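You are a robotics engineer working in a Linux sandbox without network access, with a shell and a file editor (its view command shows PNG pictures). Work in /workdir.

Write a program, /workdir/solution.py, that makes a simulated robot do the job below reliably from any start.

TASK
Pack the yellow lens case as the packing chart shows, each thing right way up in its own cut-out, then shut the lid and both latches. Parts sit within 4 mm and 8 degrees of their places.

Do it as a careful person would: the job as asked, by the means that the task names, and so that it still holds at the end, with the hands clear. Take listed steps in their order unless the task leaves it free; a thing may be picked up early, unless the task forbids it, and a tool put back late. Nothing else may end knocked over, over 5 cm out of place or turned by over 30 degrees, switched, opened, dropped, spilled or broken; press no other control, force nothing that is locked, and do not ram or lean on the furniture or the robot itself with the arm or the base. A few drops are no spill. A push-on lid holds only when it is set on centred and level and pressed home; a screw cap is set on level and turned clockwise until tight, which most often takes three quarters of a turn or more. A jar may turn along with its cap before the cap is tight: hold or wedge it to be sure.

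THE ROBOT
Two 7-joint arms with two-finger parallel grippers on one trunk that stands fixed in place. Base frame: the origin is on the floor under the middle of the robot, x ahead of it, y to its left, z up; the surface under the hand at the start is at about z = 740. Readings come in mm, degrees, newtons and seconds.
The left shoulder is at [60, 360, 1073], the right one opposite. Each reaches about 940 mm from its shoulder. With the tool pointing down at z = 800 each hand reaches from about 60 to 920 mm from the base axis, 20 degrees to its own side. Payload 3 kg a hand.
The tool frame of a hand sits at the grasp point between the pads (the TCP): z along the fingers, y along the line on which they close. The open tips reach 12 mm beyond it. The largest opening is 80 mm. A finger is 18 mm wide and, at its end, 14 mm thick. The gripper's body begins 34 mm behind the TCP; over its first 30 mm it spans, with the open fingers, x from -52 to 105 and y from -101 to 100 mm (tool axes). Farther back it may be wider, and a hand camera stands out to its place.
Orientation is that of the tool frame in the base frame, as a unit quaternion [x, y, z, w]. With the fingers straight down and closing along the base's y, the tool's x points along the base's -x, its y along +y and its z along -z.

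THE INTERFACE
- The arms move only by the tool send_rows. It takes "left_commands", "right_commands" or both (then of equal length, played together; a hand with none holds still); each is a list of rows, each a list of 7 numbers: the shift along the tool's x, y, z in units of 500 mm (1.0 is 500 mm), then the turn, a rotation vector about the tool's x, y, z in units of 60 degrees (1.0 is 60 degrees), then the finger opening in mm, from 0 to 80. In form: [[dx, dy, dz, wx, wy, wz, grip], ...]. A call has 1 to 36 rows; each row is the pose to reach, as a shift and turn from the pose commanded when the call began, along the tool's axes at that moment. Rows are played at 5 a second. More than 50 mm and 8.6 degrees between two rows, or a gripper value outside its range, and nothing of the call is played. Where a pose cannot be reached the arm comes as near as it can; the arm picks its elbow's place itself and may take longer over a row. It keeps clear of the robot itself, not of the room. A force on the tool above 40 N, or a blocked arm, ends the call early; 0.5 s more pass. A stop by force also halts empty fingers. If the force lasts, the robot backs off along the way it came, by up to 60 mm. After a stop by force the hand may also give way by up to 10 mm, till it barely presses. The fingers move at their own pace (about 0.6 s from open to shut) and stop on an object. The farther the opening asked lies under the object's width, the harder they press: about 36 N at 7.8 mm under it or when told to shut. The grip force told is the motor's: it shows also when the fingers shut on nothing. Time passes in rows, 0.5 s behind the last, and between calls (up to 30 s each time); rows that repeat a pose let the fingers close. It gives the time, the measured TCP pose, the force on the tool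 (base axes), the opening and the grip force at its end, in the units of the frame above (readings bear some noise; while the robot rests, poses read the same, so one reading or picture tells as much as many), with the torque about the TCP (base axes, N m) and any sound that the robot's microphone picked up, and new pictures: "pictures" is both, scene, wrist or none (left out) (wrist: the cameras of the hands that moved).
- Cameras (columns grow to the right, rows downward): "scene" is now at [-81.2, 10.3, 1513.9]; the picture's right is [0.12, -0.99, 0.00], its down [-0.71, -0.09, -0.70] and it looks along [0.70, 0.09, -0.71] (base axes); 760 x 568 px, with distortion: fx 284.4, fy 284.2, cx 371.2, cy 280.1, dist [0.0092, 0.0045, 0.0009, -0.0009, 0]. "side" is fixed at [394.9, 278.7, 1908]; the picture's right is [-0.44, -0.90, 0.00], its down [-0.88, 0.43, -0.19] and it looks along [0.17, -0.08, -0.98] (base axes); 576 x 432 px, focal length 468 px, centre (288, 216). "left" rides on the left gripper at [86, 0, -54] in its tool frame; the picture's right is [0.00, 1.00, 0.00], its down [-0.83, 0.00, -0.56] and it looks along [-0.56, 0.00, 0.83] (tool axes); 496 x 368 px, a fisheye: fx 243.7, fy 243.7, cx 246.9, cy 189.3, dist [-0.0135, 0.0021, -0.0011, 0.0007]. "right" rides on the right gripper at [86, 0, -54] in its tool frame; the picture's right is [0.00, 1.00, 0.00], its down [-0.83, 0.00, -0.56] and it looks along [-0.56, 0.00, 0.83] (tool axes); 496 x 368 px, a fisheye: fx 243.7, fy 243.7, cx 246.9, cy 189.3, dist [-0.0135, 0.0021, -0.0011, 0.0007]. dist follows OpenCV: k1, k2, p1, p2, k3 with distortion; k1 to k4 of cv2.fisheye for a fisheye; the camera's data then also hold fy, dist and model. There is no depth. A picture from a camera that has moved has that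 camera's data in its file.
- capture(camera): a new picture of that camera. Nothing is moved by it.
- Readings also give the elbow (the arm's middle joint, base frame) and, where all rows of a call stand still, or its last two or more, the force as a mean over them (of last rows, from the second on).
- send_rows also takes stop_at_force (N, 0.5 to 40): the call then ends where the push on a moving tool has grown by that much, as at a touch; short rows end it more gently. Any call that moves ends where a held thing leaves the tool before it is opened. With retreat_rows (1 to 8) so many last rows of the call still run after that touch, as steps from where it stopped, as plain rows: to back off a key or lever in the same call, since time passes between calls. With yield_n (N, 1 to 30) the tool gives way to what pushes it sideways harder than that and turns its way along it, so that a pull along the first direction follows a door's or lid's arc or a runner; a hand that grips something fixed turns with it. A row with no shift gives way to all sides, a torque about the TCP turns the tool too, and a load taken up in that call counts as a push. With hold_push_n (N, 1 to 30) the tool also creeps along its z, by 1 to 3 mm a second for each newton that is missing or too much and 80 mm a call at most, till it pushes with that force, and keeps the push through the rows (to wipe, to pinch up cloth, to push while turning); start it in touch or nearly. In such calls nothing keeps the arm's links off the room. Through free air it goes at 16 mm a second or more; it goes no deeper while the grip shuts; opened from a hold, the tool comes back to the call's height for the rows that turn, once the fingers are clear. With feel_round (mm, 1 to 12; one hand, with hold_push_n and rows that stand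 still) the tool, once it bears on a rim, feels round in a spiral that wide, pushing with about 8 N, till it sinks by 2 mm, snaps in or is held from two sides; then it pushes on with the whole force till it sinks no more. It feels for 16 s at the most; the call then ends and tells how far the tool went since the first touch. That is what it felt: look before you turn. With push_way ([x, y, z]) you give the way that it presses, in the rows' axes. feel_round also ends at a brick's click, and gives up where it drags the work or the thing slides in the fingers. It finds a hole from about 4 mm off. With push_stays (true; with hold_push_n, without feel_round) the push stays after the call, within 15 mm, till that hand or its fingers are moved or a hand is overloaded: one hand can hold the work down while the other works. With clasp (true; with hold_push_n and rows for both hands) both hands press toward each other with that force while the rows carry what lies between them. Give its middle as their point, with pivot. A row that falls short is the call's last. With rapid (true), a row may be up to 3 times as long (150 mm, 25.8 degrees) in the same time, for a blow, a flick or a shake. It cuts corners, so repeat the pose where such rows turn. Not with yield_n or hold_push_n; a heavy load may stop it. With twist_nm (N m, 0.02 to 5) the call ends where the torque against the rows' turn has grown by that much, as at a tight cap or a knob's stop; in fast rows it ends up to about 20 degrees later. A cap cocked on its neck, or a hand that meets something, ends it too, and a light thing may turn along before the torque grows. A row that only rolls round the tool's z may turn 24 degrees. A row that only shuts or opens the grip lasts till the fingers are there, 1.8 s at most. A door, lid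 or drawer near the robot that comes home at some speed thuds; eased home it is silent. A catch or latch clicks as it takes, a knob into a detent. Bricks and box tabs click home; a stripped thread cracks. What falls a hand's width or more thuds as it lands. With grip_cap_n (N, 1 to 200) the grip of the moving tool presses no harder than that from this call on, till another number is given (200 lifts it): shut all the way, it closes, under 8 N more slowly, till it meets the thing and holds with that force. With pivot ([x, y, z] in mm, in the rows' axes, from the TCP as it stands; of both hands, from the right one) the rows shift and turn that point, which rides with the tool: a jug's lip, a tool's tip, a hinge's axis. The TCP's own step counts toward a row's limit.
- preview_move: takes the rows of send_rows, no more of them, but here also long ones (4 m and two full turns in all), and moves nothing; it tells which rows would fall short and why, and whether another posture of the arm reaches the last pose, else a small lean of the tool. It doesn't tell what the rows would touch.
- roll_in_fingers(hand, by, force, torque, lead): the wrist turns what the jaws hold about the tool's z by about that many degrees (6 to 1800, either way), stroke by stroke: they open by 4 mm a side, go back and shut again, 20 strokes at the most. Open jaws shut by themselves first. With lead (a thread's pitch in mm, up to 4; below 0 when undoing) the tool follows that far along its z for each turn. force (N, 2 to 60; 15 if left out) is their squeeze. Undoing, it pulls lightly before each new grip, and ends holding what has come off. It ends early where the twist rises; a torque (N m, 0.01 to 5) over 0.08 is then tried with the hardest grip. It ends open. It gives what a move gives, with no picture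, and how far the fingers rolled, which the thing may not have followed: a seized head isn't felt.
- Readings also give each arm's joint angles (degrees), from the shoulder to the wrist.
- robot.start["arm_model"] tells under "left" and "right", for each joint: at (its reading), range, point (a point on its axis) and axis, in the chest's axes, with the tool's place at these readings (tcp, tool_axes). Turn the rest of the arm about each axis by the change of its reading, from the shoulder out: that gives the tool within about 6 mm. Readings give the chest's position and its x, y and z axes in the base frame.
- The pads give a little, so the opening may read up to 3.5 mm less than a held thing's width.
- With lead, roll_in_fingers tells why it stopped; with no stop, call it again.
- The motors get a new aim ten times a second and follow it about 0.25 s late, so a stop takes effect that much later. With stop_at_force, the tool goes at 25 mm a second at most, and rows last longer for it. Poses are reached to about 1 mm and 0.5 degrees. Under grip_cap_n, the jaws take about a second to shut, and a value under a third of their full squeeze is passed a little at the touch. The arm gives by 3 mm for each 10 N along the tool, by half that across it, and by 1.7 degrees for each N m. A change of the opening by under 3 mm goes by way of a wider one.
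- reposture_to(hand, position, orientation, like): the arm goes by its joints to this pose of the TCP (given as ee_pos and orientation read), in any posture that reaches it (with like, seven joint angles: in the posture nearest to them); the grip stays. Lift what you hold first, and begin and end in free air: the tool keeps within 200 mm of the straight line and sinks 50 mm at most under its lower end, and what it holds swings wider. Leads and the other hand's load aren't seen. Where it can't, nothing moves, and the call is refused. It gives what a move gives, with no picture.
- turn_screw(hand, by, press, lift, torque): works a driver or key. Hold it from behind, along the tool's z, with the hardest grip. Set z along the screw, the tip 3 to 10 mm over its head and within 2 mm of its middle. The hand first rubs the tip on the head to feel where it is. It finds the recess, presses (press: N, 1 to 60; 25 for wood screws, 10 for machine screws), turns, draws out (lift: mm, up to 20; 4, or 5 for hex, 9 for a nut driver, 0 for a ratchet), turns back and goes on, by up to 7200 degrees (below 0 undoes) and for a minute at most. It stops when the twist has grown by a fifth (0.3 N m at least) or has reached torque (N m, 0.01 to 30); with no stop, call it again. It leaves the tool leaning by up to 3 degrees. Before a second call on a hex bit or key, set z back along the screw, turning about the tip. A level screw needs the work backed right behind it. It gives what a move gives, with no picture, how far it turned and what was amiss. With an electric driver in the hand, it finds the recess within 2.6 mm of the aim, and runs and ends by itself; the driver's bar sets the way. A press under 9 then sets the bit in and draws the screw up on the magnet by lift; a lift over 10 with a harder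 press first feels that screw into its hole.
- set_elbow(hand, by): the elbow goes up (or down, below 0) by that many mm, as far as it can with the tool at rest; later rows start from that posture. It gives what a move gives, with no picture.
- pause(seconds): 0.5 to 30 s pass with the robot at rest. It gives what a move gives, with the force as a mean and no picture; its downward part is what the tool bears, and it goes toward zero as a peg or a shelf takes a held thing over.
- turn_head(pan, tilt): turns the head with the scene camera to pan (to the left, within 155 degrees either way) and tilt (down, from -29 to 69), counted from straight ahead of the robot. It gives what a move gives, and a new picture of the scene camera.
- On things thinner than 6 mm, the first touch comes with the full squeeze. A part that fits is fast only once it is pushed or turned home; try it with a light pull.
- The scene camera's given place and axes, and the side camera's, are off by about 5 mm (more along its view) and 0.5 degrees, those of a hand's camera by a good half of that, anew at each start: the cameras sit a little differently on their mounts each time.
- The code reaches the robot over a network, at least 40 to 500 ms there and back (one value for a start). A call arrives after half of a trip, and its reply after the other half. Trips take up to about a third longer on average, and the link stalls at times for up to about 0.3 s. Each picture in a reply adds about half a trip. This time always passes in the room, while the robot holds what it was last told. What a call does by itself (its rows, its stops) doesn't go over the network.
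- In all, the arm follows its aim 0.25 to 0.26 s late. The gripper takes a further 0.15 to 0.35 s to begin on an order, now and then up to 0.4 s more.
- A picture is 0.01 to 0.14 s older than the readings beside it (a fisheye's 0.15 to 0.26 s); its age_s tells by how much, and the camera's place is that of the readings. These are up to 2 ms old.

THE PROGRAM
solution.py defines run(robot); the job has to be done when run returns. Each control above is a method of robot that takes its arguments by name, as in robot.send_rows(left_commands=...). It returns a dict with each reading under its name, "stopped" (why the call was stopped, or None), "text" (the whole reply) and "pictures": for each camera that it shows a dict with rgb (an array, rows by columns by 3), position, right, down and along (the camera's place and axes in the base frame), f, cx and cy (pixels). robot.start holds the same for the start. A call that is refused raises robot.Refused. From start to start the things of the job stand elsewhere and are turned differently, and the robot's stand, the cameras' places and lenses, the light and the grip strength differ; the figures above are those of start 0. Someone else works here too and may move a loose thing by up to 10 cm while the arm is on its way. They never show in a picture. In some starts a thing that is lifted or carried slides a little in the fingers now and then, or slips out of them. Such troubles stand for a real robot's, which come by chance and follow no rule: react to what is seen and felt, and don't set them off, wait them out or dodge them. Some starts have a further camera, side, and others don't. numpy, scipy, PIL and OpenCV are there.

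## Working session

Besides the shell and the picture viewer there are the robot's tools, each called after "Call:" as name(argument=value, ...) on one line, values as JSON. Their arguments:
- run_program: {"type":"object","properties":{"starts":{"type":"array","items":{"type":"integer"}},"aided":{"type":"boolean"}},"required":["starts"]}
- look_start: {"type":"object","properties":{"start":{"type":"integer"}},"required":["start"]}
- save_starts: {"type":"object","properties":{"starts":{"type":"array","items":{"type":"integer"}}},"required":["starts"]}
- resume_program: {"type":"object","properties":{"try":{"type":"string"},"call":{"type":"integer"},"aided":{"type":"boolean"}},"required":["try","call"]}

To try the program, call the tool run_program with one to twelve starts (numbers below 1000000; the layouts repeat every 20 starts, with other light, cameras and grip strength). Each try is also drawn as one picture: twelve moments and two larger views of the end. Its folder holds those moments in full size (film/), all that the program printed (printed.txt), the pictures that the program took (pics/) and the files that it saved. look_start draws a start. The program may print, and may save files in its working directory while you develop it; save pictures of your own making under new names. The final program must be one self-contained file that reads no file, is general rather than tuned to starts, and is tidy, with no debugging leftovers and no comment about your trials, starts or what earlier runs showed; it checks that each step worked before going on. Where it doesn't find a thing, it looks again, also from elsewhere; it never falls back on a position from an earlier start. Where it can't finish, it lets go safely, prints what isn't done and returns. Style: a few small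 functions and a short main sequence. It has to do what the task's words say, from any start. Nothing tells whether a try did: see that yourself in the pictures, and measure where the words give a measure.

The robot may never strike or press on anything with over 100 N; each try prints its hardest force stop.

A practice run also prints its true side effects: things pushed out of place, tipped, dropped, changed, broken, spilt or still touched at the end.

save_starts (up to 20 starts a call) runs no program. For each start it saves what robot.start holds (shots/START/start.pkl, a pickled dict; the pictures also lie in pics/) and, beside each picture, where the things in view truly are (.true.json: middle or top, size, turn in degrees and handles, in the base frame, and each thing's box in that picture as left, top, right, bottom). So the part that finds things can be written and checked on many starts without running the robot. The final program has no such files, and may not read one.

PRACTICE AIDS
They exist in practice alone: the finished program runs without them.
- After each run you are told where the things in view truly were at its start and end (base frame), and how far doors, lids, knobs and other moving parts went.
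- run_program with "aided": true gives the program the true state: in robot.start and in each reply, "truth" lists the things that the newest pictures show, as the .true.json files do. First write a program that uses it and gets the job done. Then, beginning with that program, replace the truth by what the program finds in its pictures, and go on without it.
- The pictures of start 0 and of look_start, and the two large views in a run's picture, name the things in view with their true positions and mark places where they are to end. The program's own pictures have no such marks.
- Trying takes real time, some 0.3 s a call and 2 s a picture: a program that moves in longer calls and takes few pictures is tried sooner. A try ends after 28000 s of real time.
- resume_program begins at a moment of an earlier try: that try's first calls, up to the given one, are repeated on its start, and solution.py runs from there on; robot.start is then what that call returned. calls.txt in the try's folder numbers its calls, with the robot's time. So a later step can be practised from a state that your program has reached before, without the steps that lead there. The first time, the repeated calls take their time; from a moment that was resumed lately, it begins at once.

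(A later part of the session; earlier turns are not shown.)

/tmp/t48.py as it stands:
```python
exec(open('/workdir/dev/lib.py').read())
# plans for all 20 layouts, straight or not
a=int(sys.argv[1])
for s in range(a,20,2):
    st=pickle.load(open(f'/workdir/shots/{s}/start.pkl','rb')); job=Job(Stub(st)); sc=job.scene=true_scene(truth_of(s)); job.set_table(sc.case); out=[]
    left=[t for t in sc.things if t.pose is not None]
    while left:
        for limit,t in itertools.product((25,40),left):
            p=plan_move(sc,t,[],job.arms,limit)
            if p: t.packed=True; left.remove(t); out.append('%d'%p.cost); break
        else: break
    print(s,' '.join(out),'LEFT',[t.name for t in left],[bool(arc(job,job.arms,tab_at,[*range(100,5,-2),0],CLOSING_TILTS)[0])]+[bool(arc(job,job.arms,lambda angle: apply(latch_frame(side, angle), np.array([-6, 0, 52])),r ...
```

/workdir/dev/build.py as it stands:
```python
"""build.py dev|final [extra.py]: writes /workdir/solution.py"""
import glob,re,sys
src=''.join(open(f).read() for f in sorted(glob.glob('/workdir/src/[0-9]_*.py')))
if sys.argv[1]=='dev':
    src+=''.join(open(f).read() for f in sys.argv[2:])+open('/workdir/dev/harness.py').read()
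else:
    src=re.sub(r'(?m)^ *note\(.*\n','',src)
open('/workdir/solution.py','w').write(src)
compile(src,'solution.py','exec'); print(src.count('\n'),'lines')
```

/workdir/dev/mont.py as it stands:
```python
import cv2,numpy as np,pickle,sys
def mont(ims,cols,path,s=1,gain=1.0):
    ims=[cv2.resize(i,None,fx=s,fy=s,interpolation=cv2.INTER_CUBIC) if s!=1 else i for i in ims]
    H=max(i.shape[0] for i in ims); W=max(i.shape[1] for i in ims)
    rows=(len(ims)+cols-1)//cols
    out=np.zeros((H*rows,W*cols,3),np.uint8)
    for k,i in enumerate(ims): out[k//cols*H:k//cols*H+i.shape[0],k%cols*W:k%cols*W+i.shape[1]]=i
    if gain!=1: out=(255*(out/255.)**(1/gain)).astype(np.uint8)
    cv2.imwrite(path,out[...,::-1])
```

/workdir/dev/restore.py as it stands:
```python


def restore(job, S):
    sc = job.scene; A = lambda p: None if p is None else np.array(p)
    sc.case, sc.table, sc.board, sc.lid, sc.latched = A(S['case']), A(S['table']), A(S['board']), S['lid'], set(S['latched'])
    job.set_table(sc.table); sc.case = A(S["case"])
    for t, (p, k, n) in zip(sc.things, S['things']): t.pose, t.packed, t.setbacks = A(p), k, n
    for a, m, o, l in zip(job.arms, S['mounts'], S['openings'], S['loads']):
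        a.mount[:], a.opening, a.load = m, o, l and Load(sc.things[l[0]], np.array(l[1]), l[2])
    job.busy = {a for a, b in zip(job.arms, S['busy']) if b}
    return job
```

```bash
cd /workdir; python3 dev/build.py dev; export OMP_NUM_THREADS=1 OPENBLAS_NUM_THREADS=1; cat dev/lib.py | head -30; (timeout 550 python3 /tmp/t48.py 0 > /tmp/o0.txt 2>&1 &  timeout 550 python3 /tmp/t48.py 1 > /tmp/o1.txt 2>&1; wait); cat /tmp/o0.txt /tmp/o1.txt
```

```text
1826 lines
import glob,pickle,json,sys,time
sys.path.insert(0,'/workdir/dev')
from mont import mont
src=''.join(open(f).read() for f in sorted(glob.glob('/workdir/src/[0-9]_*.py')))
open('/tmp/all_src.py','w').write(src)
exec(compile(src,'/tmp/all_src.py','exec'))
def note(*a): print(*[('%.2f'%x if isinstance(x,float) else x) for x in a])
np.set_printoptions(precision=2,suppress=True,linewidth=170)
LUT=np.zeros((257,3),np.uint8)
for k,c in {PALE:(200,200,200),DARK:(30,30,30),RED:(255,0,0),ORANGE:(255,128,0),YELLOW:(255,255,0),GREEN:(0,200,0),TEAL:(0,220,220),BLUE:(0,0,255),PURPLE:(200,0,255)}.items(): LUT[k]=c
def draw(view,items,s=3,gain=.7):
    im=cv2.resize((255*np.clip(view.image/1.25,0,1)**gain).astype(np.uint8),None,fx=s,fy=s,interpolation=cv2.INTER_CUBIC)
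    for shape,pose,*rest in items:
        sol=rest[0] if rest else ()
        P,T,C=outline(shape,apply(inverse(pose),view.eye())); px,sh=view.shows(apply(pose,P),sol)
        for p in px[sh]: cv2.circle(im,tuple(np.rint((p+.5)*s-.5).astype(int)),1,(0,255,0),-1)
        for p in match_edges(shape,pose,view,sol,1.5)[1]: cv2.circle(im,tuple(np.rint((p+.5)*s-.5).astype(int)),1,(255,0,255),-1)
    return im
SH={c[0]:c[1] for c in CHART}; SH['orange battery']=BATTERY
def true_pose(t): return frame(t['centre'],Z*(t['yaw']+(90 if 'batt' in t['name'] else 0)))
def true_case(T):
    t=[t for t in T if t['name']=='yellow lens case'][0]; p=frame(t['centre'],Z*(t['yaw']+90))@frame((5.4,.2,-32)); return p
import os
sys.path.insert(0,'/workdir')
def truth_of(s):
    T={}
    for f in glob.glob(f'/workdir/shots/{s}/pics/*.true.json'):
        for t in json.load(open(f))['things']: T[(t['name'],tuple(t['centre']))]=t
    return list(T.values())
class Stub:
0 9 4 8 9 10 3 3 4 6 3 LEFT [] [True, True, True]
2 11 7 5 14 9 4 12 7 5 16 LEFT [] [True, True, True]
4 17 7 6 4 11 9 2 4 15 5 LEFT [] [True, True, True]
6 9 9 5 3 7 3 11 3 4 2 LEFT [] [True, True, True]
8 11 4 5 8 13 6 3 4 2 LEFT ['card holder'] [True, True, True]
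10 9 3 5 8 9 5 19 4 4 2 LEFT [] [True, True, True]
12 11 13 5 3 14 6 8 4 14 3 LEFT [] [True, True, True]
14 12 13 7 18 7 5 20 6 8 3 LEFT [] [True, True, True]
16 10 5 5 5 18 19 3 4 7 4 LEFT [] [True, True, True]
18 9 6 5 7 5 4 12 9 17 LEFT ['filter wallet'] [True, True, True]
1 9 5 5 3 16 7 6 4 7 3 LEFT [] [True, True, True]
3 13 5 6 17 9 3 6 4 3 LEFT ['wide lens'] [True, True, True]
5 9 5 5 20 17 4 4 7 2 LEFT ['battery'] [True, True, True]
7 9 4 5 4 12 6 3 5 4 2 LEFT [] [True, True, True]
9 9 4 5 7 6 4 4 24 6 2 LEFT [] [True, True, True]
11 9 4 5 4 13 7 3 3 11 4 LEFT [] [True, True, True]
13 11 6 5 15 8 2 5 6 2 LEFT ['wide lens'] [True, True, True]
15 9 5 6 9 7 4 3 9 3 LEFT ['wide lens'] [True, True, True]
17 17 13 7 5 14 21 9 5 4 LEFT ['filter wallet'] [True, True, True]
19 9 4 6 3 4 6 4 3 LEFT ['lens brush', 'card holder'] [True, True, True]
```

```bash
cd /workdir; cat src/1_geometry.py src/2_models.py
```

```text
"""Packs the yellow lens case as its chart shows, then shuts the lid and both latches.

Lengths are in mm, angles in degrees, poses are 4 x 4 matrices in the base frame. The case's own
frame has its origin on the table under the middle of the body, x toward the hinge and z up.
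"""
import itertools
from contextlib import suppress
from dataclasses import dataclass, field
from functools import partial

import cv2
import numpy as np
from scipy.ndimage import map_coordinates
from scipy.spatial import cKDTree
from scipy.spatial.transform import Rotation

# ---------------------------------------------------------------------------------- geometry

X, Y, Z = np.eye(3)


def frame(at=(0, 0, 0), turn=(0, 0, 0)):
    pose = np.eye(4)
    pose[:3, :3] = cv2.Rodrigues(np.radians(np.array(turn, float)))[0]
    pose[:3, 3] = at
    return pose


def inverse(pose):
    return np.linalg.inv(pose)


def apply(pose, points):
    return points @ np.swapaxes(pose[..., :3, :3], -1, -2) + (pose[:3, 3] if pose.ndim == 2 else pose[:, None, :3, 3])


def unit(v):
    return v / (np.linalg.norm(v, axis=-1, keepdims=True) + 1e-9)


def turn_of(pose):
    return Rotation.from_matrix(pose[:3, :3]).as_rotvec(degrees=True)


def shifted(pose, by):
    return frame(by) @ pose


def distance(a, b):
    return np.linalg.norm(a[:3, 3] - b[:3, 3])


def angle_between(a, b):
    return np.linalg.norm(turn_of(inverse(a) @ b))


def dot(a, b):
    return (a * b).sum(-1, keepdims=True)


def nudged(pose, change, axes):
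    """The pose, shifted and turned about its own origin along the given axes."""
    moved = frame(turn=axes @ change[3:6]) @ pose
    moved[:3, 3] = pose[:3, 3] + axes @ change[:3]
    return moved


def box_points(low, high, step):
    """Points all over the surface of a box."""
    ticks = [np.linspace(a, b, int(np.ceil((b - a) / step)) + 1) for a, b in zip(low, high)]
    grid = np.stack(np.meshgrid(*ticks), -1).reshape(-1, 3)
    return grid[((grid == low) | (grid == high)).any(1)]


class Solids:
    """Boxes and cylinders, each given as (pose, half sizes, is it round about its z)."""

    def __init__(self, solids):
        self.into = inverse(np.array([s[0] for s in solids]))
        self.half = np.array([s[1] for s in solids], float)
        self.round = [s[2] for s in solids]

    def gaps(self, points, radii=0.0):
        """The gap between each solid (rows) and the nearest ball of each set of balls (columns)."""
        gaps = []
        for into, half, is_round in zip(self.into, self.half, self.round):
            x, y, z = np.abs(into[:3, :3] @ points.reshape(-1, 3).T + into[:3, 3:])
            out = np.array([np.hypot(x, y) - half[0], z - half[2]] if is_round else [x - half[0], y - half[1], z - half[2]])
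            gap = np.sqrt((np.maximum(out, 0)**2).sum(0)) + np.minimum(out.max(0), 0)
            gaps.append((gap.reshape(points.shape[:-1]) - radii).min(-1))
        return np.array(gaps)

    def hide(self, points, eye):
        """Which points lie behind a solid as seen from the eye."""
        rays = (points - eye).T
        ways, hidden = rays / np.sqrt((rays**2).sum(0)), np.zeros(len(points), bool)
        for into, half in zip(self.into, self.half):
            start = apply(into, eye)
            cone = start @ start - half @ half
            near = np.flatnonzero(-start @ into[:3, :3] @ ways > (np.sqrt(cone) if cone > 0 else -np.inf))
            if len(near):
                ray = into[:3, :3] @ rays[:, near] + 1e-9
                a, b = (-half - start)[:, None] / ray, (half - start)[:, None] / ray
                enter, leave = np.minimum(a, b).max(0), np.maximum(a, b).min(0)
                hidden[near] |= (enter < leave) & (enter > 0) & (enter < 0.99)
        return hidden


def block(pose, low, high):
    return pose @ frame(np.add(low, high) / 2), np.subtract(high, low) / 2, False


# ------------------------------------------------------------------------ what things look like

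PALE, DARK, RED, ORANGE, YELLOW, GREEN, TEAL, BLUE, PURPLE = (1 << k for k in range(9))
CUT_OUT, GLOSSY = 0, DARK | YELLOW | ORANGE
# Each colour's hues end at this angle, and it counts as plain below this saturation.
HUES = ((13, RED, 0.24), (33, ORANGE, 0.38), (70, YELLOW, 0.38), (150, GREEN, 0.19), (192, TEAL, 0.24), (250, BLUE, 0.28),
        (330, PURPLE, 0.19), (361, RED, 0.24))
OUTWARD = np.array(list(itertools.product((-1, 1), repeat=3)))


@dataclass
class Shape:
    """Coloured skin points (point, normal, colours), edges (point, tangent, normal, colours on
    the left) and the corners of the convex hull, all about the middle of the shape."""
    size: np.ndarray
    skin: np.ndarray
    edges: np.ndarray = field(default_factory=lambda: np.zeros((0, 10)))
    hull: np.ndarray = None
    round: bool = False
    lettering: np.ndarray = None
    on_dark: object = None

    def __post_init__(self):
        self.size = np.array(self.size, float)
        self.tree = cKDTree(self.skin[:, :3])
        self.parts = [(np.zeros(3), self.size / 2)]
        self.spins = np.array([frame(turn=Z * a) for a in range(0, 360, 15 if self.round else 180)])
        self.surface = self.skin[:, :3] if self.hull is None else np.vstack([self.skin[::3, :3], self.hull[::3]])
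        self.core = self.surface[(self.surface @ OUTWARD.T).argmax(0)] * (1 - 18 / self.size.clip(18))

    def solids(self, pose, margin=0):
        return [(pose @ frame(middle), np.add(half, margin), self.round) for middle, half in self.parts]

    def yaws(self, face, step):
        """The turns about the vertical that give different poses with this face's turn."""
        return range(0, 360 if abs(face[2, 2]) < 0.9 else 1 if self.round else 180, step)

    def resting(self, face):
        """The pose on level ground with this face's turn."""
        return frame(Z * (np.abs(face[2, :3]) @ self.size) / 2) @ face


def rows_of(*columns):
    """Stacks per-point columns and constants into one array."""
    count = len(columns[0])
    return np.hstack([np.broadcast_to(c, (count, np.shape(c)[-1] if np.ndim(c) else 1)) for c in columns])


def spokes(count, phase=0.5):
    angle = (np.arange(count) + phase) * 2 * np.pi / count
    return np.c_[np.cos(angle), np.sin(angle), 0 * angle]


def loop(middle, size, corner=2.0):
    """Points and counter-clockwise tangents on a level circle or rectangle."""
    if len(size) == 1:
        out = spokes(int(size[0]))
        return middle + out * size[0] / 2, np.cross(Z, out)
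    points, tangents = [], []
    for out, depth, length in ((X, *size), (-X, *size), (Y, *size[::-1]), (-Y, *size[::-1])):
        along = np.linspace(-1, 1, int(length / 3))[:, None] * (length / 2 - corner)
        points.append(middle + out * depth / 2 + along * np.cross(Z, out))
        tangents.append(np.cross(Z, out) + 0 * along)
    return np.vstack(points), np.vstack(tangents)


def patch(middle, size, colours, step):
    """Skin points on a level circle or rectangle."""
    ticks = [((np.arange(n) + 0.5) / n - 0.5) * s for s in (size[0], size[-1]) for n in [max(2, round(s / step))]]
    points = np.stack(np.meshgrid(*ticks, [0.0]), -1).reshape(-1, 3)
    if len(size) == 1:
        points = points[np.linalg.norm(points, axis=1) < size[0] / 2 - 1]
    return rows_of(points + middle, Z, colours)


def placed(pose, skin):
    return np.c_[apply(pose, skin[:, :3]), skin[:, 3:6] @ pose[:3, :3].T, skin[:, 6]]


FACES = [frame(turn=t) for t in ((0, 0, 0), (0, 90, 0), (0, 180, 0), (90, 0, 0), (0, -90, 0), (-90, 0, 0))]
UPRIGHT, ON_EDGE, UPSIDE_DOWN, FLAT = FACES[:4]


def brick(size, colours, corner, step=7):
    """A box with rounded edges."""
    skin = []
    for face in FACES:
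        a, b, c = np.abs(face[:3, :3].T @ size)
        skin.append(placed(face, patch(Z * c / 2, (a - 2, b - 2), colours, step)))
    bulge = unit(np.array(list(itertools.product((0, 0.5, 1), repeat=3))[1:])) * corner
    hull = OUTWARD[:, None] * (np.array(size) / 2 - corner + bulge)
    return Shape(size, np.vstack(skin), hull=hull.reshape(-1, 3))


def lettered(shape, *marks):
    """Adds pale marks, each given as (face, middle, size), and their twins on the opposite side."""
    front = np.vstack([placed(frame(middle) @ face, patch(0 * Z, size, PALE, 1.5)) for face, middle, size in marks])
    shape.lettering = np.vstack([placed(spin, front) for spin in shape.spins])
    return shape


def lathe(height, profile, hull_from=0):
    """A round thing from its profile: (radius, height, colours up to the next point), from the top."""
    skin, edges, hull = [], [np.zeros((0, 10))], []
    for k, ((r0, z0, colours), (r1, z1, below)) in enumerate(zip(profile, profile[1:])):
        def ring(part, count):
            out = spokes(count)
            return (out * (r0 + part * (r1 - r0)) + Z * (z0 + part * (z1 - z0) - height / 2),
                    unit(out * (z0 - z1) + Z * (r1 - r0)))
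        rings = max(1, round(np.hypot(r1 - r0, z1 - z0) / 6))
        for part in (np.arange(rings) + 0.5) / rings:
            skin.append(rows_of(*ring(part, 4 + int((r0 + r1) / 2.5)), colours))
        points, normals = ring(1, 48)
        if k >= hull_from:
            hull.append(points)
        if not colours & below and (k == 0 or r0 == r1):
            way = -1 if colours == PALE else 1
            edges.append(rows_of(points, way * np.cross(Z, spokes(48)), normals, colours if way > 0 else below))
    width = 2 * max(p[0] for p in profile)
    return Shape((width, width, height), np.vstack(skin), np.vstack(edges), np.vstack(hull), True)


def portrait_lens(ring, band):
    """Its grey parts show dark against the table and pale against the foam."""
    return lathe(76, [(0, 76, GLOSSY), (18, 76, PALE), (23, 76, DARK | PALE), (25, 74, DARK | PALE), (25, 70, PALE), (25, 54, ring),
                      (25, 20, band), (23.5, 9, DARK | PALE), (20.5, 9, DARK), (20.5, 0, DARK), (0, 0, DARK)])


def flash_unit():
    shape = brick((56, 34, 74), DARK, 3)
    x, y, z = shape.skin[:, :3].T
    shape.skin[(z > 10) & (np.abs(y) > 16), 6] = DARK | PALE
    shape.skin[z > 36.5, 6] = np.where((np.abs(x) < 22) & (np.abs(y) < 13), PALE, DARK)[z > 36.5]
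    shape.edges = rows_of(*loop(Z * 37.2, (44.8, 27.2)), Z, PALE)
    return shape


WIDE = lathe(60, [(0, 60, GLOSSY | PALE), (20.2, 60, RED), (26, 60, RED | DARK), (27.6, 59, RED | DARK), (28, 55.5, RED), (28, 41, DARK),
                  (28, 16, DARK), (26.5, 8, DARK), (22.5, 0, DARK), (0, 0, DARK)])
PORTRAIT = portrait_lens(DARK, DARK | PALE)
PORTRAIT.on_dark = portrait_lens(DARK | PALE, PALE)
FISHEYE = lathe(50, [(0, 50, GLOSSY | PALE), (16.2, 50, BLUE), (21, 50, BLUE), (22.5, 48, BLUE), (22.5, 24, BLUE | DARK),
                     (22.5, 14, BLUE), (21.3, 7, DARK), (18, 0, DARK), (0, 0, DARK)])
BLOWER = lathe(86, [(0, 86, DARK), (2, 86, DARK), (5, 64, TEAL), (11, 62, TEAL), (17, 57, TEAL), (20, 51, TEAL),
                    (21, 44, TEAL), (21, 20, TEAL), (20, 11, TEAL), (17, 4, TEAL), (13, 0, TEAL), (0, 0, TEAL)], 1)
BLOWER.parts = [(Z * -15, (21, 21, 28)), (Z * 28, (8, 8, 15))]
FLASH = flash_unit()
BATTERY = lettered(brick((38, 20, 54), ORANGE, 2.5), (FLAT, (0, -10, 10), (26, 9)))
WALLET = lettered(brick((58, 18, 58), RED, 3), (FLAT, (0, -9, 12), (44, 8)))
CARDS = lettered(brick((70, 14, 46), GREEN, 3), (FLAT, (0, -7, 10), (40, 9)))
BRUSH = lettered(brick((96, 16, 22), PURPLE, 4), (UPRIGHT, (27.5, 0, 11), (8, 10)),
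                 (FLAT, (27.5, -7.5, 8), (8, 3)), (FLAT, (-27.5, -7.5, 8), (8, 3)))

# The chart, in the order of packing: name, shape, telling colour, the middle of its cut-out's floor
# and its turn in the case's frame, and the height above its foot at which the pads take it.
CHART = (("air blower", BLOWER, TEAL, (46, -105, 10), 0, 58),
         ("fisheye lens", FISHEYE, BLUE, (46, -48, 36), 0, 46),
         ("portrait lens", PORTRAIT, DARK, (46, 18, 16), 0, 70),
         ("wide lens", WIDE, RED, (46, 94, 30), 0, 53),
         ("lens brush", BRUSH, PURPLE, (-70, 6, 50), 90, 21),
         ("card holder", CARDS, GREEN, (-62, -86, 38), 90, 41),
         ("filter wallet", WALLET, RED, (-14, -80, 28), 90, 52),
         ("battery", BATTERY, ORANGE, (-20, 34, 32), 0, 48),
         ("battery", BATTERY, ORANGE, (-20, -8, 32), 0, 48),
         ("flash unit", FLASH, DARK, (-40, 92, 18), 90, 66))
FOAM, RIM, LID_TOP = 60, 64, 108
HINGE, TAB, LID_OPEN = (100, 0, 64), np.array([-112, 0, 80]), 100
LATCH_PIVOTS, LATCH_OPEN = {"left": (-101, 85, 30), "right": (-101, -85, 30)}, 70


def cut_out_size(shape, turn):
    return shape.size[:1] + 2 if shape.round else shape.size[[1, 0] if turn else [0, 1]] + 2


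def lid_frame(angle):
    """Carries points of the shut lid to where they are at this opening, in the case's frame."""
    return frame(HINGE, Y * angle) @ frame(np.negative(HINGE))


def latch_frame(side, angle):
    return frame(LATCH_PIVOTS[side], -Y * angle)


def open_case():
    body = placed(frame(Z * 32), brick((190, 280, 64), YELLOW, 8, 20).skin)
    lid = placed(frame(Z * 86), brick((190, 280, 44), YELLOW, 8, 20).skin)
    body[body[:, 5] > 0.5, 6] = DARK | BLUE
    rim = loop(Z * RIM, (185, 275))[0][::3]
    lining = patch(Z * 98, (160, 250), DARK, 20) * (1, 1, 1, 1, 1, -1, 1)
    lid = np.vstack([lid[lid[:, 5] > -0.5], lining, rows_of(rim, -Z, YELLOW)])
    points, tangents = loop(Z * FOAM, (179, 269), 10)
    inward = np.cross(Z, tangents)
    edges = [rows_of(points, -tangents, inward + 0.05 * Z, YELLOW)[::2],
             rows_of(points + 3 * Z, -tangents, -inward + 0.05 * Z, YELLOW)[::2]]
    for _, shape, _, (x, y, _), turn, _ in CHART:
        edges.append(rows_of(*loop(np.array([x, y, FOAM]), cut_out_size(shape, turn)), Z, CUT_OUT))
    return Shape((190, 280, 64), np.vstack([body, rows_of(rim, Z, YELLOW), placed(lid_frame(LID_OPEN), lid)]), np.vstack(edges))


def shut_case():
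    box = brick((190, 280, LID_TOP), YELLOW, 8, 20)
    return Shape(box.size, placed(frame(Z * LID_TOP / 2), box.skin), hull=box.hull + Z * LID_TOP / 2)


def chart_print(scale=1.325):
    marks = [(np.array([x, y, 0]) * scale, (cut_out_size(shape, turn) - 2) * scale, colour)
             for _, shape, colour, (x, y, _), turn, _ in CHART if colour != DARK and shape is not WIDE]
    return Shape((310, 420, 0), np.vstack([patch(*mark, 8) for mark in marks]),
                 np.vstack([rows_of(*loop(middle, size), Z, colour) for middle, size, colour in marks]))


CASE, SHUT_CASE, LATCH = open_case(), shut_case(), brick((6, 30, 44), DARK, 1)
BOARD, BOARD_REST = chart_print(), frame(Z * 127.5, Y * -60)
```

```bash
cd /workdir; cat src/3_vision.py src/4_arm.py
```

```text
# ------------------------------------------------------------------------------------ vision

def colour_labels(rgb):
    """The picture balanced to its own white, and one colour label for each pixel."""
    image = cv2.GaussianBlur(rgb.astype(np.float32), (0, 0), 0.7)
    pixels = image[::3, ::3].reshape(-1, 3)
    pixels = pixels[(pixels.min(1) > 0.6 * pixels.max(1)) & (pixels.min(1) > 8)]
    bright = pixels.sum(1)
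    low, high = np.percentile(bright, (70, 95))
    image /= np.median(pixels[(bright >= low) & (bright <= high)], axis=0)
    hue, saturation, value = cv2.split(cv2.cvtColor(image, cv2.COLOR_RGB2HSV))
    tops, colours, least = map(np.array, zip(*HUES))
    band = np.searchsorted(tops, hue)
    plain = (saturation < least[band]) | (saturation * value < 0.09)
    return image, np.where(plain, np.where(value < 0.47, DARK, PALE), colours[band])


class View:
    """A picture with its camera. Mount is the camera's correction, shared by all its pictures."""

    def __init__(self, picture, mount, blinds=()):
        self.picture, self.mount, self.blinds = picture, mount, list(blinds)
        self.image, self.labels = colour_labels(picture["rgb"])
        self.told = frame(picture["position"])
        axes = np.array([picture["right"], picture["down"], picture["along"]]).T
        self.told[:3, :3] = Rotation.from_matrix(axes).as_matrix()
        self.fisheye = picture.get("model") == "fisheye"
        self.lens = np.array(picture.get("dist", np.zeros(5)), float)
        self.focal = np.array([picture["f"], picture.get("fy", picture["f"])])
        self.centre = np.array([picture["cx"], picture["cy"]])

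    def pose(self, change=0.0):
        mount = self.mount + change
        return self.told @ frame(mount[:3], mount[3:])

    def eye(self):
        return self.pose()[:3, 3]

    def pixels(self, points, change=0.0):
        local = apply(inverse(self.pose(change)), points)
        side, k = np.hypot(local[..., 0], local[..., 1]) + 1e-9, self.lens
        if self.fisheye:
            t = np.arctan2(side, local[..., 2])
            radius = t * (1 + t**2 * (k[0] + t**2 * (k[1] + t**2 * (k[2] + t**2 * k[3]))))
        else:
            t = side / np.maximum(local[..., 2], 1)
            radius = t * (1 + t**2 * (k[0] + t**2 * k[1]))
        return local[..., :2] * (radius / side)[..., None] * self.focal + self.centre

    def shows(self, points, solids):
        """The points' pixels, and which points are in the picture and not hidden."""
        pixels = self.pixels(points)
        shown = ((pixels > 3) & (pixels < np.array(self.labels.shape[::-1]) - 4)).all(-1)
        if self.fisheye:
            shown &= np.linalg.norm(pixels - self.centre, axis=-1) < 0.49 * self.labels.shape[1]
        if self.blinds or solids:
            shown[shown] = ~Solids(self.blinds + list(solids)).hide(points[shown], self.eye())
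        return pixels, shown

    def index(self, pixels):
        whole = np.clip(np.rint(pixels), 0, np.array(self.labels.shape[::-1]) - 1).astype(int)
        return whole[..., 1], whole[..., 0]

    def label_at(self, pixels):
        return self.labels[self.index(pixels)]

    def votes(self, colour, within, points, solids):
        """1 for the points that show within so many mm of this colour, -0.6 for those that show farther from it."""
        pixels, shown = self.shows(points, solids)
        away = cv2.distanceTransform((self.labels != colour).astype(np.uint8), cv2.DIST_L2, 3)[self.index(pixels)]
        return shown * np.where(away * np.linalg.norm(points - self.eye(), axis=1) < within * self.focal[0], 1, -0.6)

    def colour_at(self, pixels):
        where = [pixels[..., 1], pixels[..., 0]]
        return np.stack([map_coordinates(self.image[..., k], where, order=1, mode="nearest") for k in range(3)], -1)


def likeness(shape, poses, views, solids=(), most=160, backdrop=None):
    """How well the pictures' colours fit the shape at each pose (0 to 1), and how well it shows (0 to about 1).
    Parts that have the colours of their backdrop don't count as showing."""
    skin = shape.skin[(shape.skin[:, 6] != DARK | PALE)]
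    skin = skin[np.random.default_rng(0).permutation(len(skin))[:most]]
    colours = skin[:, 6].astype(int)
    groups, glancing = (colours[:, None] == np.unique(colours)).astype(float), np.where(colours & GLOSSY == GLOSSY, 0.45, 0.1)
    points, normals = apply(poses, skin[:, :3]), skin[:, 3:6] @ np.swapaxes(poses[:, :3, :3], 1, 2)
    seen, (right, total) = np.zeros(len(poses)), np.zeros((2, len(poses), groups.shape[1]))
    for view in views:
        ray = view.eye() - points
        pixels, shown = view.shows(points, solids)
        weight = shown * np.maximum((unit(ray) * normals).sum(-1) - glancing, 0) * (view.focal[0] / np.linalg.norm(ray, axis=-1))
        labels = view.label_at(pixels)
        agrees = (labels & colours) > 0
        weight = weight * np.where(agrees | (labels <= DARK), 1, 0.5)
        right, total = right + (weight * agrees) @ groups, total + weight @ groups
        seen += (weight * (backdrop is None or colours & backdrop(points, view.eye()) == 0)).sum(1)
    share = np.sqrt(total) + 1e-9
    score = np.exp((np.log((right + 0.05) / (total + 0.5)) * share).sum(1) / share.sum(1))
    return score, seen / len(skin)


def outline(shape, eye):
    """Points, tangents and inner colours of the edges that show from an eye in the shape's frame."""
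    edges = shape.edges[(unit(eye - shape.edges[:, :3]) * shape.edges[:, 6:9]).sum(1) > 0.1]
    edges = edges[:, [0, 1, 2, 3, 4, 5, 9]]
    if shape.hull is not None:
        ahead = unit(-eye)
        right = unit(np.cross(ahead, (0.31, 0.53, 0.79)))
        rays = shape.hull - eye
        flat = np.c_[rays @ right, rays @ np.cross(right, ahead)] / (rays @ ahead)[:, None]
        corners = shape.hull[cv2.convexHull(flat.astype(np.float32), returnPoints=False)[:, 0]]
        sides = np.roll(corners, -1, 0) - corners
        lengths = np.linalg.norm(sides, axis=1)
        ends = np.cumsum(lengths)
        marks = np.arange(1, ends[-1], max(2, ends[-1] / 120))
        k = np.searchsorted(ends, marks)
        points = corners[k] + unit(sides[k]) * (marks - ends[k] + lengths[k])[:, None]
        colours = shape.skin[shape.tree.query(points)[1], 6]
        edges = np.vstack([edges, np.c_[points, unit(sides[k]), colours][colours != DARK | PALE]])
    return edges[:, :3], edges[:, 3:6], edges[:, 6].astype(int)


def match_edges(shape, pose, view, solids, reach):
    """Looks up to reach mm across each edge of the shape for that edge in the picture. Gives the edge
    points, the pixels found for them, the edges' normals there, and how many were looked for."""
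    points, tangents, colours = outline(shape, apply(inverse(pose), view.eye()))
    pixels, shown = view.shows(apply(pose, points), solids)
    points, tangents, colours, pixels = points[shown], tangents[shown], colours[shown, None], pixels[shown]
    along = unit(view.pixels(apply(pose, points + 0.1 * tangents)) - pixels)
    normals = np.c_[-along[:, 1], along[:, 0]]
    reach = np.clip(reach * view.focal[0] / np.linalg.norm(view.eye() - pose[:3, 3]), 2, 40)
    steps = np.arange(-np.ceil(reach) - 4, np.ceil(reach) + 4.1, 0.5)
    lines = pixels[:, None] + steps[:, None] * normals[:, None]
    seen, inside = view.colour_at(lines), (view.label_at(lines) & colours) > 0
    signal = np.where(colours == CUT_OUT, 22 * (0.6 * seen[..., 2] - seen[..., 0]), inside)
    summed = np.cumsum(signal, axis=1)
    fall = (2 * summed[:, 7:-8] - summed[:, 3:-12] - summed[:, 11:-4]) / 4
    best = (np.minimum(fall, 1 + 0.1 * fall) * np.exp(-0.5 * (steps[7:-8] / reach)**2)).argmax(1)
    row = np.arange(len(points))[:, None]
    near = 7 + best[:, None] + np.arange(-3, 4)
    slope = np.where(colours == CUT_OUT, np.maximum(-np.diff(signal, axis=1), 0),
                     np.linalg.norm(np.diff(seen**2, axis=1), axis=-1))[row, near]**2
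    offset = (slope * (steps[near] + 0.25)).sum(1) / (slope.sum(1) + 1e-12)
    found = fall[row[:, 0], best] > 0.55
    expected = found | (colours[:, 0] != PALE) & ~(inside.all(1) & (colours[:, 0] & DARK > 0))
    return points[found], (pixels + offset[:, None] * normals)[found], normals[found], expected.sum()


ON_TABLE, ANY_WAY = (30, 30, 1e-3, 1e-3, 1e-3, 30), (8, 8, 8, 15, 15, 15)
MOUNT_SLACK = (3, 3, 5, 0.4, 0.4, 0.4)


def fit(shape, pose, views, solids=(), slack=ON_TABLE, reaches=(8, 4, 2, 1), axes=np.eye(3), calibrate=False):
    """Moves the pose, within its slack along the axes, till the shape's edges lie on those in the
    pictures; it can correct the cameras' mounts as well. Gives the pose and the share of edges that fit."""
    mounts = list({id(v.mount): v.mount for v in views}.values()) if calibrate else []
    slot = {id(m): slice(6 * k + 6, 6 * k + 12) for k, m in enumerate(mounts)}
    stiffness = 1 / np.r_[slack, MOUNT_SLACK * len(mounts)]**2
    change, start = np.zeros(len(stiffness)), pose
    for reach in reaches:
        matches = [match_edges(shape, pose, view, solids, reach) for view in views]

        def misses(state):
            moved = nudged(start, state, axes)
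            return np.concatenate([
                ((v.pixels(apply(moved, points), state[slot[id(v.mount)]] if mounts else 0.0) - found) * normals).sum(1)
                for v, (points, found, normals, _) in zip(views, matches)])

        miss, step = misses(change), 0 * change
        slopes = np.stack([(misses(change + 0.01 * way) - miss) / 0.01 for way in np.eye(len(change))], 1)
        prior = np.concatenate([change[:6], *mounts])
        for scale in np.geomspace(max(reach, 1), max(reach / 4, 0.5), 6):
            weights = 0.5 / (1 + ((miss + slopes @ step) / scale)**2)**2
            step = -np.linalg.solve(slopes.T * weights @ slopes + np.diag(stiffness), slopes.T @ (weights * miss) + stiffness * prior)
        change[:6] += step[:6]
        for mount in mounts:
            mount += step[slot[id(mount)]]
        pose = nudged(start, change, axes)
    return pose, (np.abs(miss + slopes @ step) < 1.2).sum() / (sum(m[3] for m in matches) + 10)


def grid(low, high, step):
    """Level points from one corner to the other."""
    ticks = [np.arange(a, b + 1e-6, step) for a, b in zip(low[:2], high[:2])]
    return np.stack(np.meshgrid(*ticks, [low[2]]), -1).reshape(-1, 3)


def scattered(rest, spots, yaws):
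    """The resting pose, turned to each yaw and set down at each spot."""
    poses = np.repeat([frame(turn=Z * yaw) @ rest for yaw in yaws], len(spots), 0)
    poses[:, :3, 3] += np.tile(spots, (len(yaws), 1))
    return poses


def follow(shape, pose, views, solids=(), slack=ON_TABLE, **options):
    """The fitted pose and its quality, from 0 to 1."""
    if shape.round and abs(pose[2, 2]) > 0.99 and "axes" not in options:
        slack = (*slack[:5], 1e-3)
    pose, share = fit(shape, pose, views, solids, slack, **options)
    return pose, np.sqrt(share) * likeness(shape, pose[None], views, solids)[0][0]


def search(shape, poses, views, solids=(), slack=ON_TABLE, step=8, tries=4, flips=FACES[:1], room=lambda points: True, backdrop=None):
    """Refines the likeliest of these poses, each also with these flips, as far as there is room for them.
    Gives the best one and its quality."""
    def weigh(poses, most):
        score, seen = np.hstack([likeness(shape, poses[k:k + 2000], views, solids, most, backdrop)
                                 for k in range(0, len(poses), 2000)])
        likely = score > 0.2
        score[likely] *= room(apply(poses[likely], shape.core))
        return score * likely, seen / (seen + 0.02)

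    chance, spread = np.random.default_rng(0), np.minimum(slack, (step,) * 3 + (10,) * 3)
    found, merits = [(None, 0.0)], np.prod(weigh(poses, 100), 0) if len(poses) else np.zeros(1)
    while len(found) <= tries * len(flips) and merits.max() > 0.25:
        pose = poses[merits.argmax()]
        merits[(np.linalg.norm((poses - pose)[:, :3, 3], axis=1) < 2.5 * step)
               & (np.abs((poses[:, :3, :3] * pose[:3, :3]).sum(1))[:, [0, 2]].min(1) > 0.83)] = 0
        for size in (1, 0.6, 0.6, 0.3, 0.3)[::1 if slack is ANY_WAY else 2]:
            near = np.array([nudged(pose, change, np.eye(3)) for change in [0 * spread, *chance.normal(0, size * spread, (150, 6))]])
            pose = near[np.prod(weigh(near, 250), 0).argmax()]
        for flip in flips:
            fitted, quality = follow(shape, pose @ flip, views, solids, slack)
            (score,), (seen,) = weigh(fitted[None], 250)
            found.append((fitted, quality * np.sqrt(seen) * (score > 0)))
    return max(found, key=lambda pair: pair[1])


def read_top(shape, pose, views, solids):
    """Of the poses that have the same outline, the one whose lettering lies where the pictures are palest."""
    def paleness(pose):
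        marks, seen = placed(pose, shape.lettering), [np.zeros(1)]
        for view in views:
            pixels, shown = view.shows(marks[:, :3], solids)
            colours = view.colour_at(pixels[shown & (dot(unit(view.eye() - marks[:, :3]), marks[:, 3:6])[:, 0] > 0.25)])
            seen.append(colours.min(1) / (colours.max(1) + 1e-3))
        return np.concatenate(seen).mean()

    if shape.lettering is None:
        return pose
    note("top", np.round([paleness(pose @ frame(turn=Y * turn)) for turn in range(0, 360, 90)], 2).tolist())
    return max((pose @ frame(turn=Y * turn) for turn in range(0, 360, 90 if shape.size[0] == shape.size[2] else 180)), key=paleness)


# -------------------------------------------------------------------------------------- arms

class Trouble(Exception):
    """A step did not go as planned."""


def tool(at, yaw=0.0, tilt=0.0):
    """Fingers down, closing along y, camera toward -x; then leaned away from the camera and turned."""
    return frame(at, Z * yaw) @ frame(turn=Y * (180 + tilt))


def yaw_of(pose):
    return np.degrees(np.arctan2(-pose[0, 1], pose[1, 1]))


PALM = np.vstack([rows_of(box_points(low, high, step), 3) for low, high, step in (
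    ((-15, -101, -50), (15, 101, -34), 16), ((-22, -101, -100), (22, 101, -70), 26),
    ((-53, -17, -85), (-29, 17, -44), 21), ((-40, -88, -155), (40, 88, -120), 45))]
    + [[(92, 0, -66, 24), (60, 0, -80, 12), (0, 0, -120, 48), (0, 0, -207, 60), (0, 0, -250, 50)],
       [(0, y, -130, 36) for y in (-54, -30, 30, 54)]])
FINGER = np.array([(x, y, z) for x in (-9, -3, 3, 9) for y, z in (
    (0, 12), (7, 12), (14, 12), (14, 2), (14, -8), (20, -18), (26, -28), (0, 2), (0, -8), (6, -25))], float)
CAMERA = np.array([86, 0, -54])
UPPER_ARM, FOREARM = 326.6, 392.8
JOINTS_LOW, JOINTS_HIGH = (-100, -70, -1, 49, -95, 10, -195), (100, 88, 1, 167, 95, 160, 105)


def corner_angle(a, b, opposite):
    return np.arccos(np.clip((a**2 + b**2 - opposite**2) / (2 * a * b), -1, 1))


def hand_balls(opening):
    finger = FINGER + Y * opening / 2
    return np.vstack([rows_of(finger, 0), rows_of(finger * (1, -1, 1), 0), PALM])


@dataclass
class Load:
    """A thing in the fingers, its pose in the tool's frame and its width between the pads."""
    thing: object
    held: np.ndarray
    width: float

    def points(self):
        return apply(self.held, self.thing.shape.surface)

    def solids(self, hand):
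        return self.thing.shape.solids(hand @ self.held, 2)


class Arm:
    """One arm: where it can go, and the calls that take it there."""

    def __init__(self, robot, side):
        self.robot, self.side, self.sign = robot, side, 1 if side == "left" else -1
        self.reply = robot.start
        self.shoulder = (np.array(robot.start["chest position"])
                         + robot.start["arm_model"][side]["point"][0] @ np.array(robot.start["chest axes"]))
        self.aim, self.opening = self.pose(), min(80.0, self.reading("grip_width"))
        self.mount, self.load, self.retreat = np.zeros(6), None, []
        self.rest, self.fence = None, self.shoulder[None, :2] * (1, -1)

    def reading(self, name):
        return self.reply[f"{self.side}_{name}"]

    def pose(self):
        return frame(self.reading("ee_pos"), Rotation.from_quat(self.reading("orientation")).as_rotvec(degrees=True))

    def posture(self, poses):
        """With the elbow straight up: which poses are in easy reach and clear of the fence (the other arm
        at rest), the joint angles, and balls round the forearm and the elbow."""
        ahead = poses[:, :3, 2]
        flange = poses[:, :3, 3] - 207 * ahead
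        forearm = unit(unit(flange - self.shoulder) - 0.6 * Z)
        for _ in range(8):
            out = unit(forearm - dot(forearm, ahead) * ahead)
            wrist = flange - 88 * out
            span, level = np.linalg.norm(wrist - self.shoulder, axis=1, keepdims=True), unit(wrist - self.shoulder)
            dip = corner_angle(span, FOREARM, UPPER_ARM) + np.radians(12.1)
            forearm = level * np.cos(dip) - unit(Z - level[:, 2:] * level) * np.sin(dip)
        inward, across = self.sign * np.cross(ahead, out), self.sign * unit(np.cross(level, Z))
        lean = np.arccos(level[:, 2:]) - corner_angle(span, UPPER_ARM, FOREARM)
        joints = np.degrees(np.hstack([
            -self.sign * np.arctan2(level[:, 1:2], level[:, :1]), lean, 0 * span,
            np.pi - corner_angle(UPPER_ARM, FOREARM, span),
            -self.sign * np.arctan2(dot(np.cross(across, inward), forearm), dot(across, inward)),
            np.arccos(dot(forearm, ahead)),
            np.arctan2(dot(poses[:, :3, 0], inward), -dot(poses[:, :3, 0], out))])) + (0, -14.6, 0, 26.7, 0, 0, 0)
        joints[:, 6] = (joints[:, 6] + 225) % 360 - 225
        clear = np.linalg.norm(flange[:, None, :2] - self.fence, axis=-1).min(1) > 200
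        balls = [wrist + inward * aside - forearm * back for aside, back in ((0, 0), (85, 0), (75, 80), (45, 170), (0, 270))]
        balls.append(self.shoulder + UPPER_ARM * (unit(level * (1, 1, 0)) * np.sin(lean) + Z * np.cos(lean)))
        return clear & ((joints > JOINTS_LOW) & (joints < JOINTS_HIGH)).all(1), joints, np.stack(balls, 1)

    def balls(self, poses, opening):
        """Middles and radii of balls that cover the hand and the forearm at each pose."""
        hand = hand_balls(opening)
        return (np.concatenate([apply(poses, hand[:, :3]), self.posture(poses)[2]], 1),
                np.r_[hand[:, 3], 62, 58, 52, 62, 72, 105])

    def solids(self, pose):
        """The arm at this pose, for the other one to keep clear of."""
        middles, radii = self.balls(pose[None], 80)
        return [block(pose, (-25, -103, -100), (25, 103, -30)), block(pose, (-45, -92, -160), (45, 92, -100)),
                *[(frame(middle), (radius,) * 3, True) for middle, radius in zip(middles[0], radii) if radius > 20]]

    def line(self, keys, step=35.0, turn=8.0):
        """Poses along straight lines through the keys, turning the way that the last joint allows."""
        poses, twists = [keys[0]], self.posture(np.array(keys))[1][:, 6]
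        for a, b, twist in zip(keys, keys[1:], self.sign * np.diff(twists)):
            yaw = twist + (yaw_of(b) - yaw_of(a) - twist + 180) % 360 - 180
            lean = turn_of(inverse(a) @ frame(turn=-Z * yaw) @ b)
            count = int(max(distance(a, b) / step, (abs(yaw) + np.linalg.norm(lean)) / turn) + 0.999) or 1
            for part in np.arange(1, count + 1) / count:
                poses.append(frame(turn=Z * yaw * part) @ a @ frame(turn=lean * part))
                poses[-1][:3, 3] = a[:3, 3] + part * (b[:3, 3] - a[:3, 3])
        return np.array(poses)

    def send(self, poses, **options):
        """Plays the poses as rows. Gives the reason if the robot stopped early."""
        for first in range(0, len(poses), 36):
            steps = inverse(self.aim) @ np.array(poses[first:first + 36])
            rows = [[*map(float, s[:3, 3] / 500), *map(float, turn_of(s) / 60), float(self.opening)] for s in steps]
            self.reply = self.robot.send_rows(**{f"{self.side}_commands": rows}, **options)
            self.aim = self.pose() if "hold_push_n" in options else self.aim @ steps[-1]
            if self.reply["stopped"] or distance(self.aim, self.pose()) > 15:
                self.aim = self.pose()
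                return self.reply["stopped"] or "it fell short"
        return None

    def move(self, *keys, step=35.0, turn=8.0, **options):
        stop = self.send([*self.line([self.aim, *keys], step, turn)[1:], keys[-1]], **options)
        if stop:
            raise Trouble(f"the {self.side} arm stopped: {stop}")

    def swing(self, keys):
        """Goes by the joints, which keeps the elbow up, in hops short enough to stay near the straight lines."""
        for key in keys:
            path = self.line([self.aim, key], 10, 3)
            steps = np.linalg.norm(np.diff(path[:, :3], axis=0), axis=1)
            gone = np.cumsum(np.hypot(steps[:, 3] / 160, steps[:, 2] / 0.4))
            for pose in [*path[1:][np.searchsorted(gone, np.linspace(0, gone[-1], int(gone[-1]) + 2)[1:-1])], key]:
                self.hop(pose)

    def hop(self, pose):
        try:
            self.reply = self.robot.reposture_to(
                hand=self.side, position=pose[:3, 3].tolist(), orientation=Rotation.from_matrix(pose[:3, :3]).as_quat().tolist(),
                like=self.posture(pose[None])[1][0].tolist())
        except self.robot.Refused:
            return self.move(pose)
        self.aim = self.pose() if self.reply["stopped"] else pose
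        if self.reply["stopped"]:
            raise Trouble(f"the {self.side} arm stopped: {self.reply['stopped']}")

    def feel(self, *keys, force=5.0, step=4.0):
        """Moves slowly and tells whether a touch ended the move."""
        return bool(self.send(self.line([self.aim, *keys], step, 2)[1:], stop_at_force=force))

    def settle(self, goal, within=0.8):
        """Steers the aim till the measured pose is the goal."""
        for _ in range(3):
            miss = np.r_[(goal - self.pose())[:3, 3], turn_of(goal @ inverse(self.pose()))]
            if np.linalg.norm(miss * (1, 1, 0.3, 0.7, 0.7, 0.7)) < within:
                return
            self.send([nudged(self.aim, 0.75 * np.clip(miss, -4, 4), np.eye(3))])

    def grip(self, opening, **options):
        self.opening = opening
        self.send([self.aim] * (5 if opening == 0 else 3), **options)
        return self.reading("grip_width")

    def holds(self):
        return self.load is not None and self.reading("grip_width") > self.load.width - 8

    def look(self):
        pose, gap = self.pose(), self.reading("grip_width") / 2
        blinds = [block(pose, (-25, -103, -100), (19, 103, -33))]
        for side in (pose, pose @ frame(turn=Z * 180)):
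            blinds += [block(side, (-11, gap - 0.5, -12), (11, gap + 16, 13.5)), block(side, (-12, gap + 2, -40), (12, gap + 29, -8))]
        return View(self.robot.capture(camera=self.side)["pictures"][self.side], self.mount, blinds)
```

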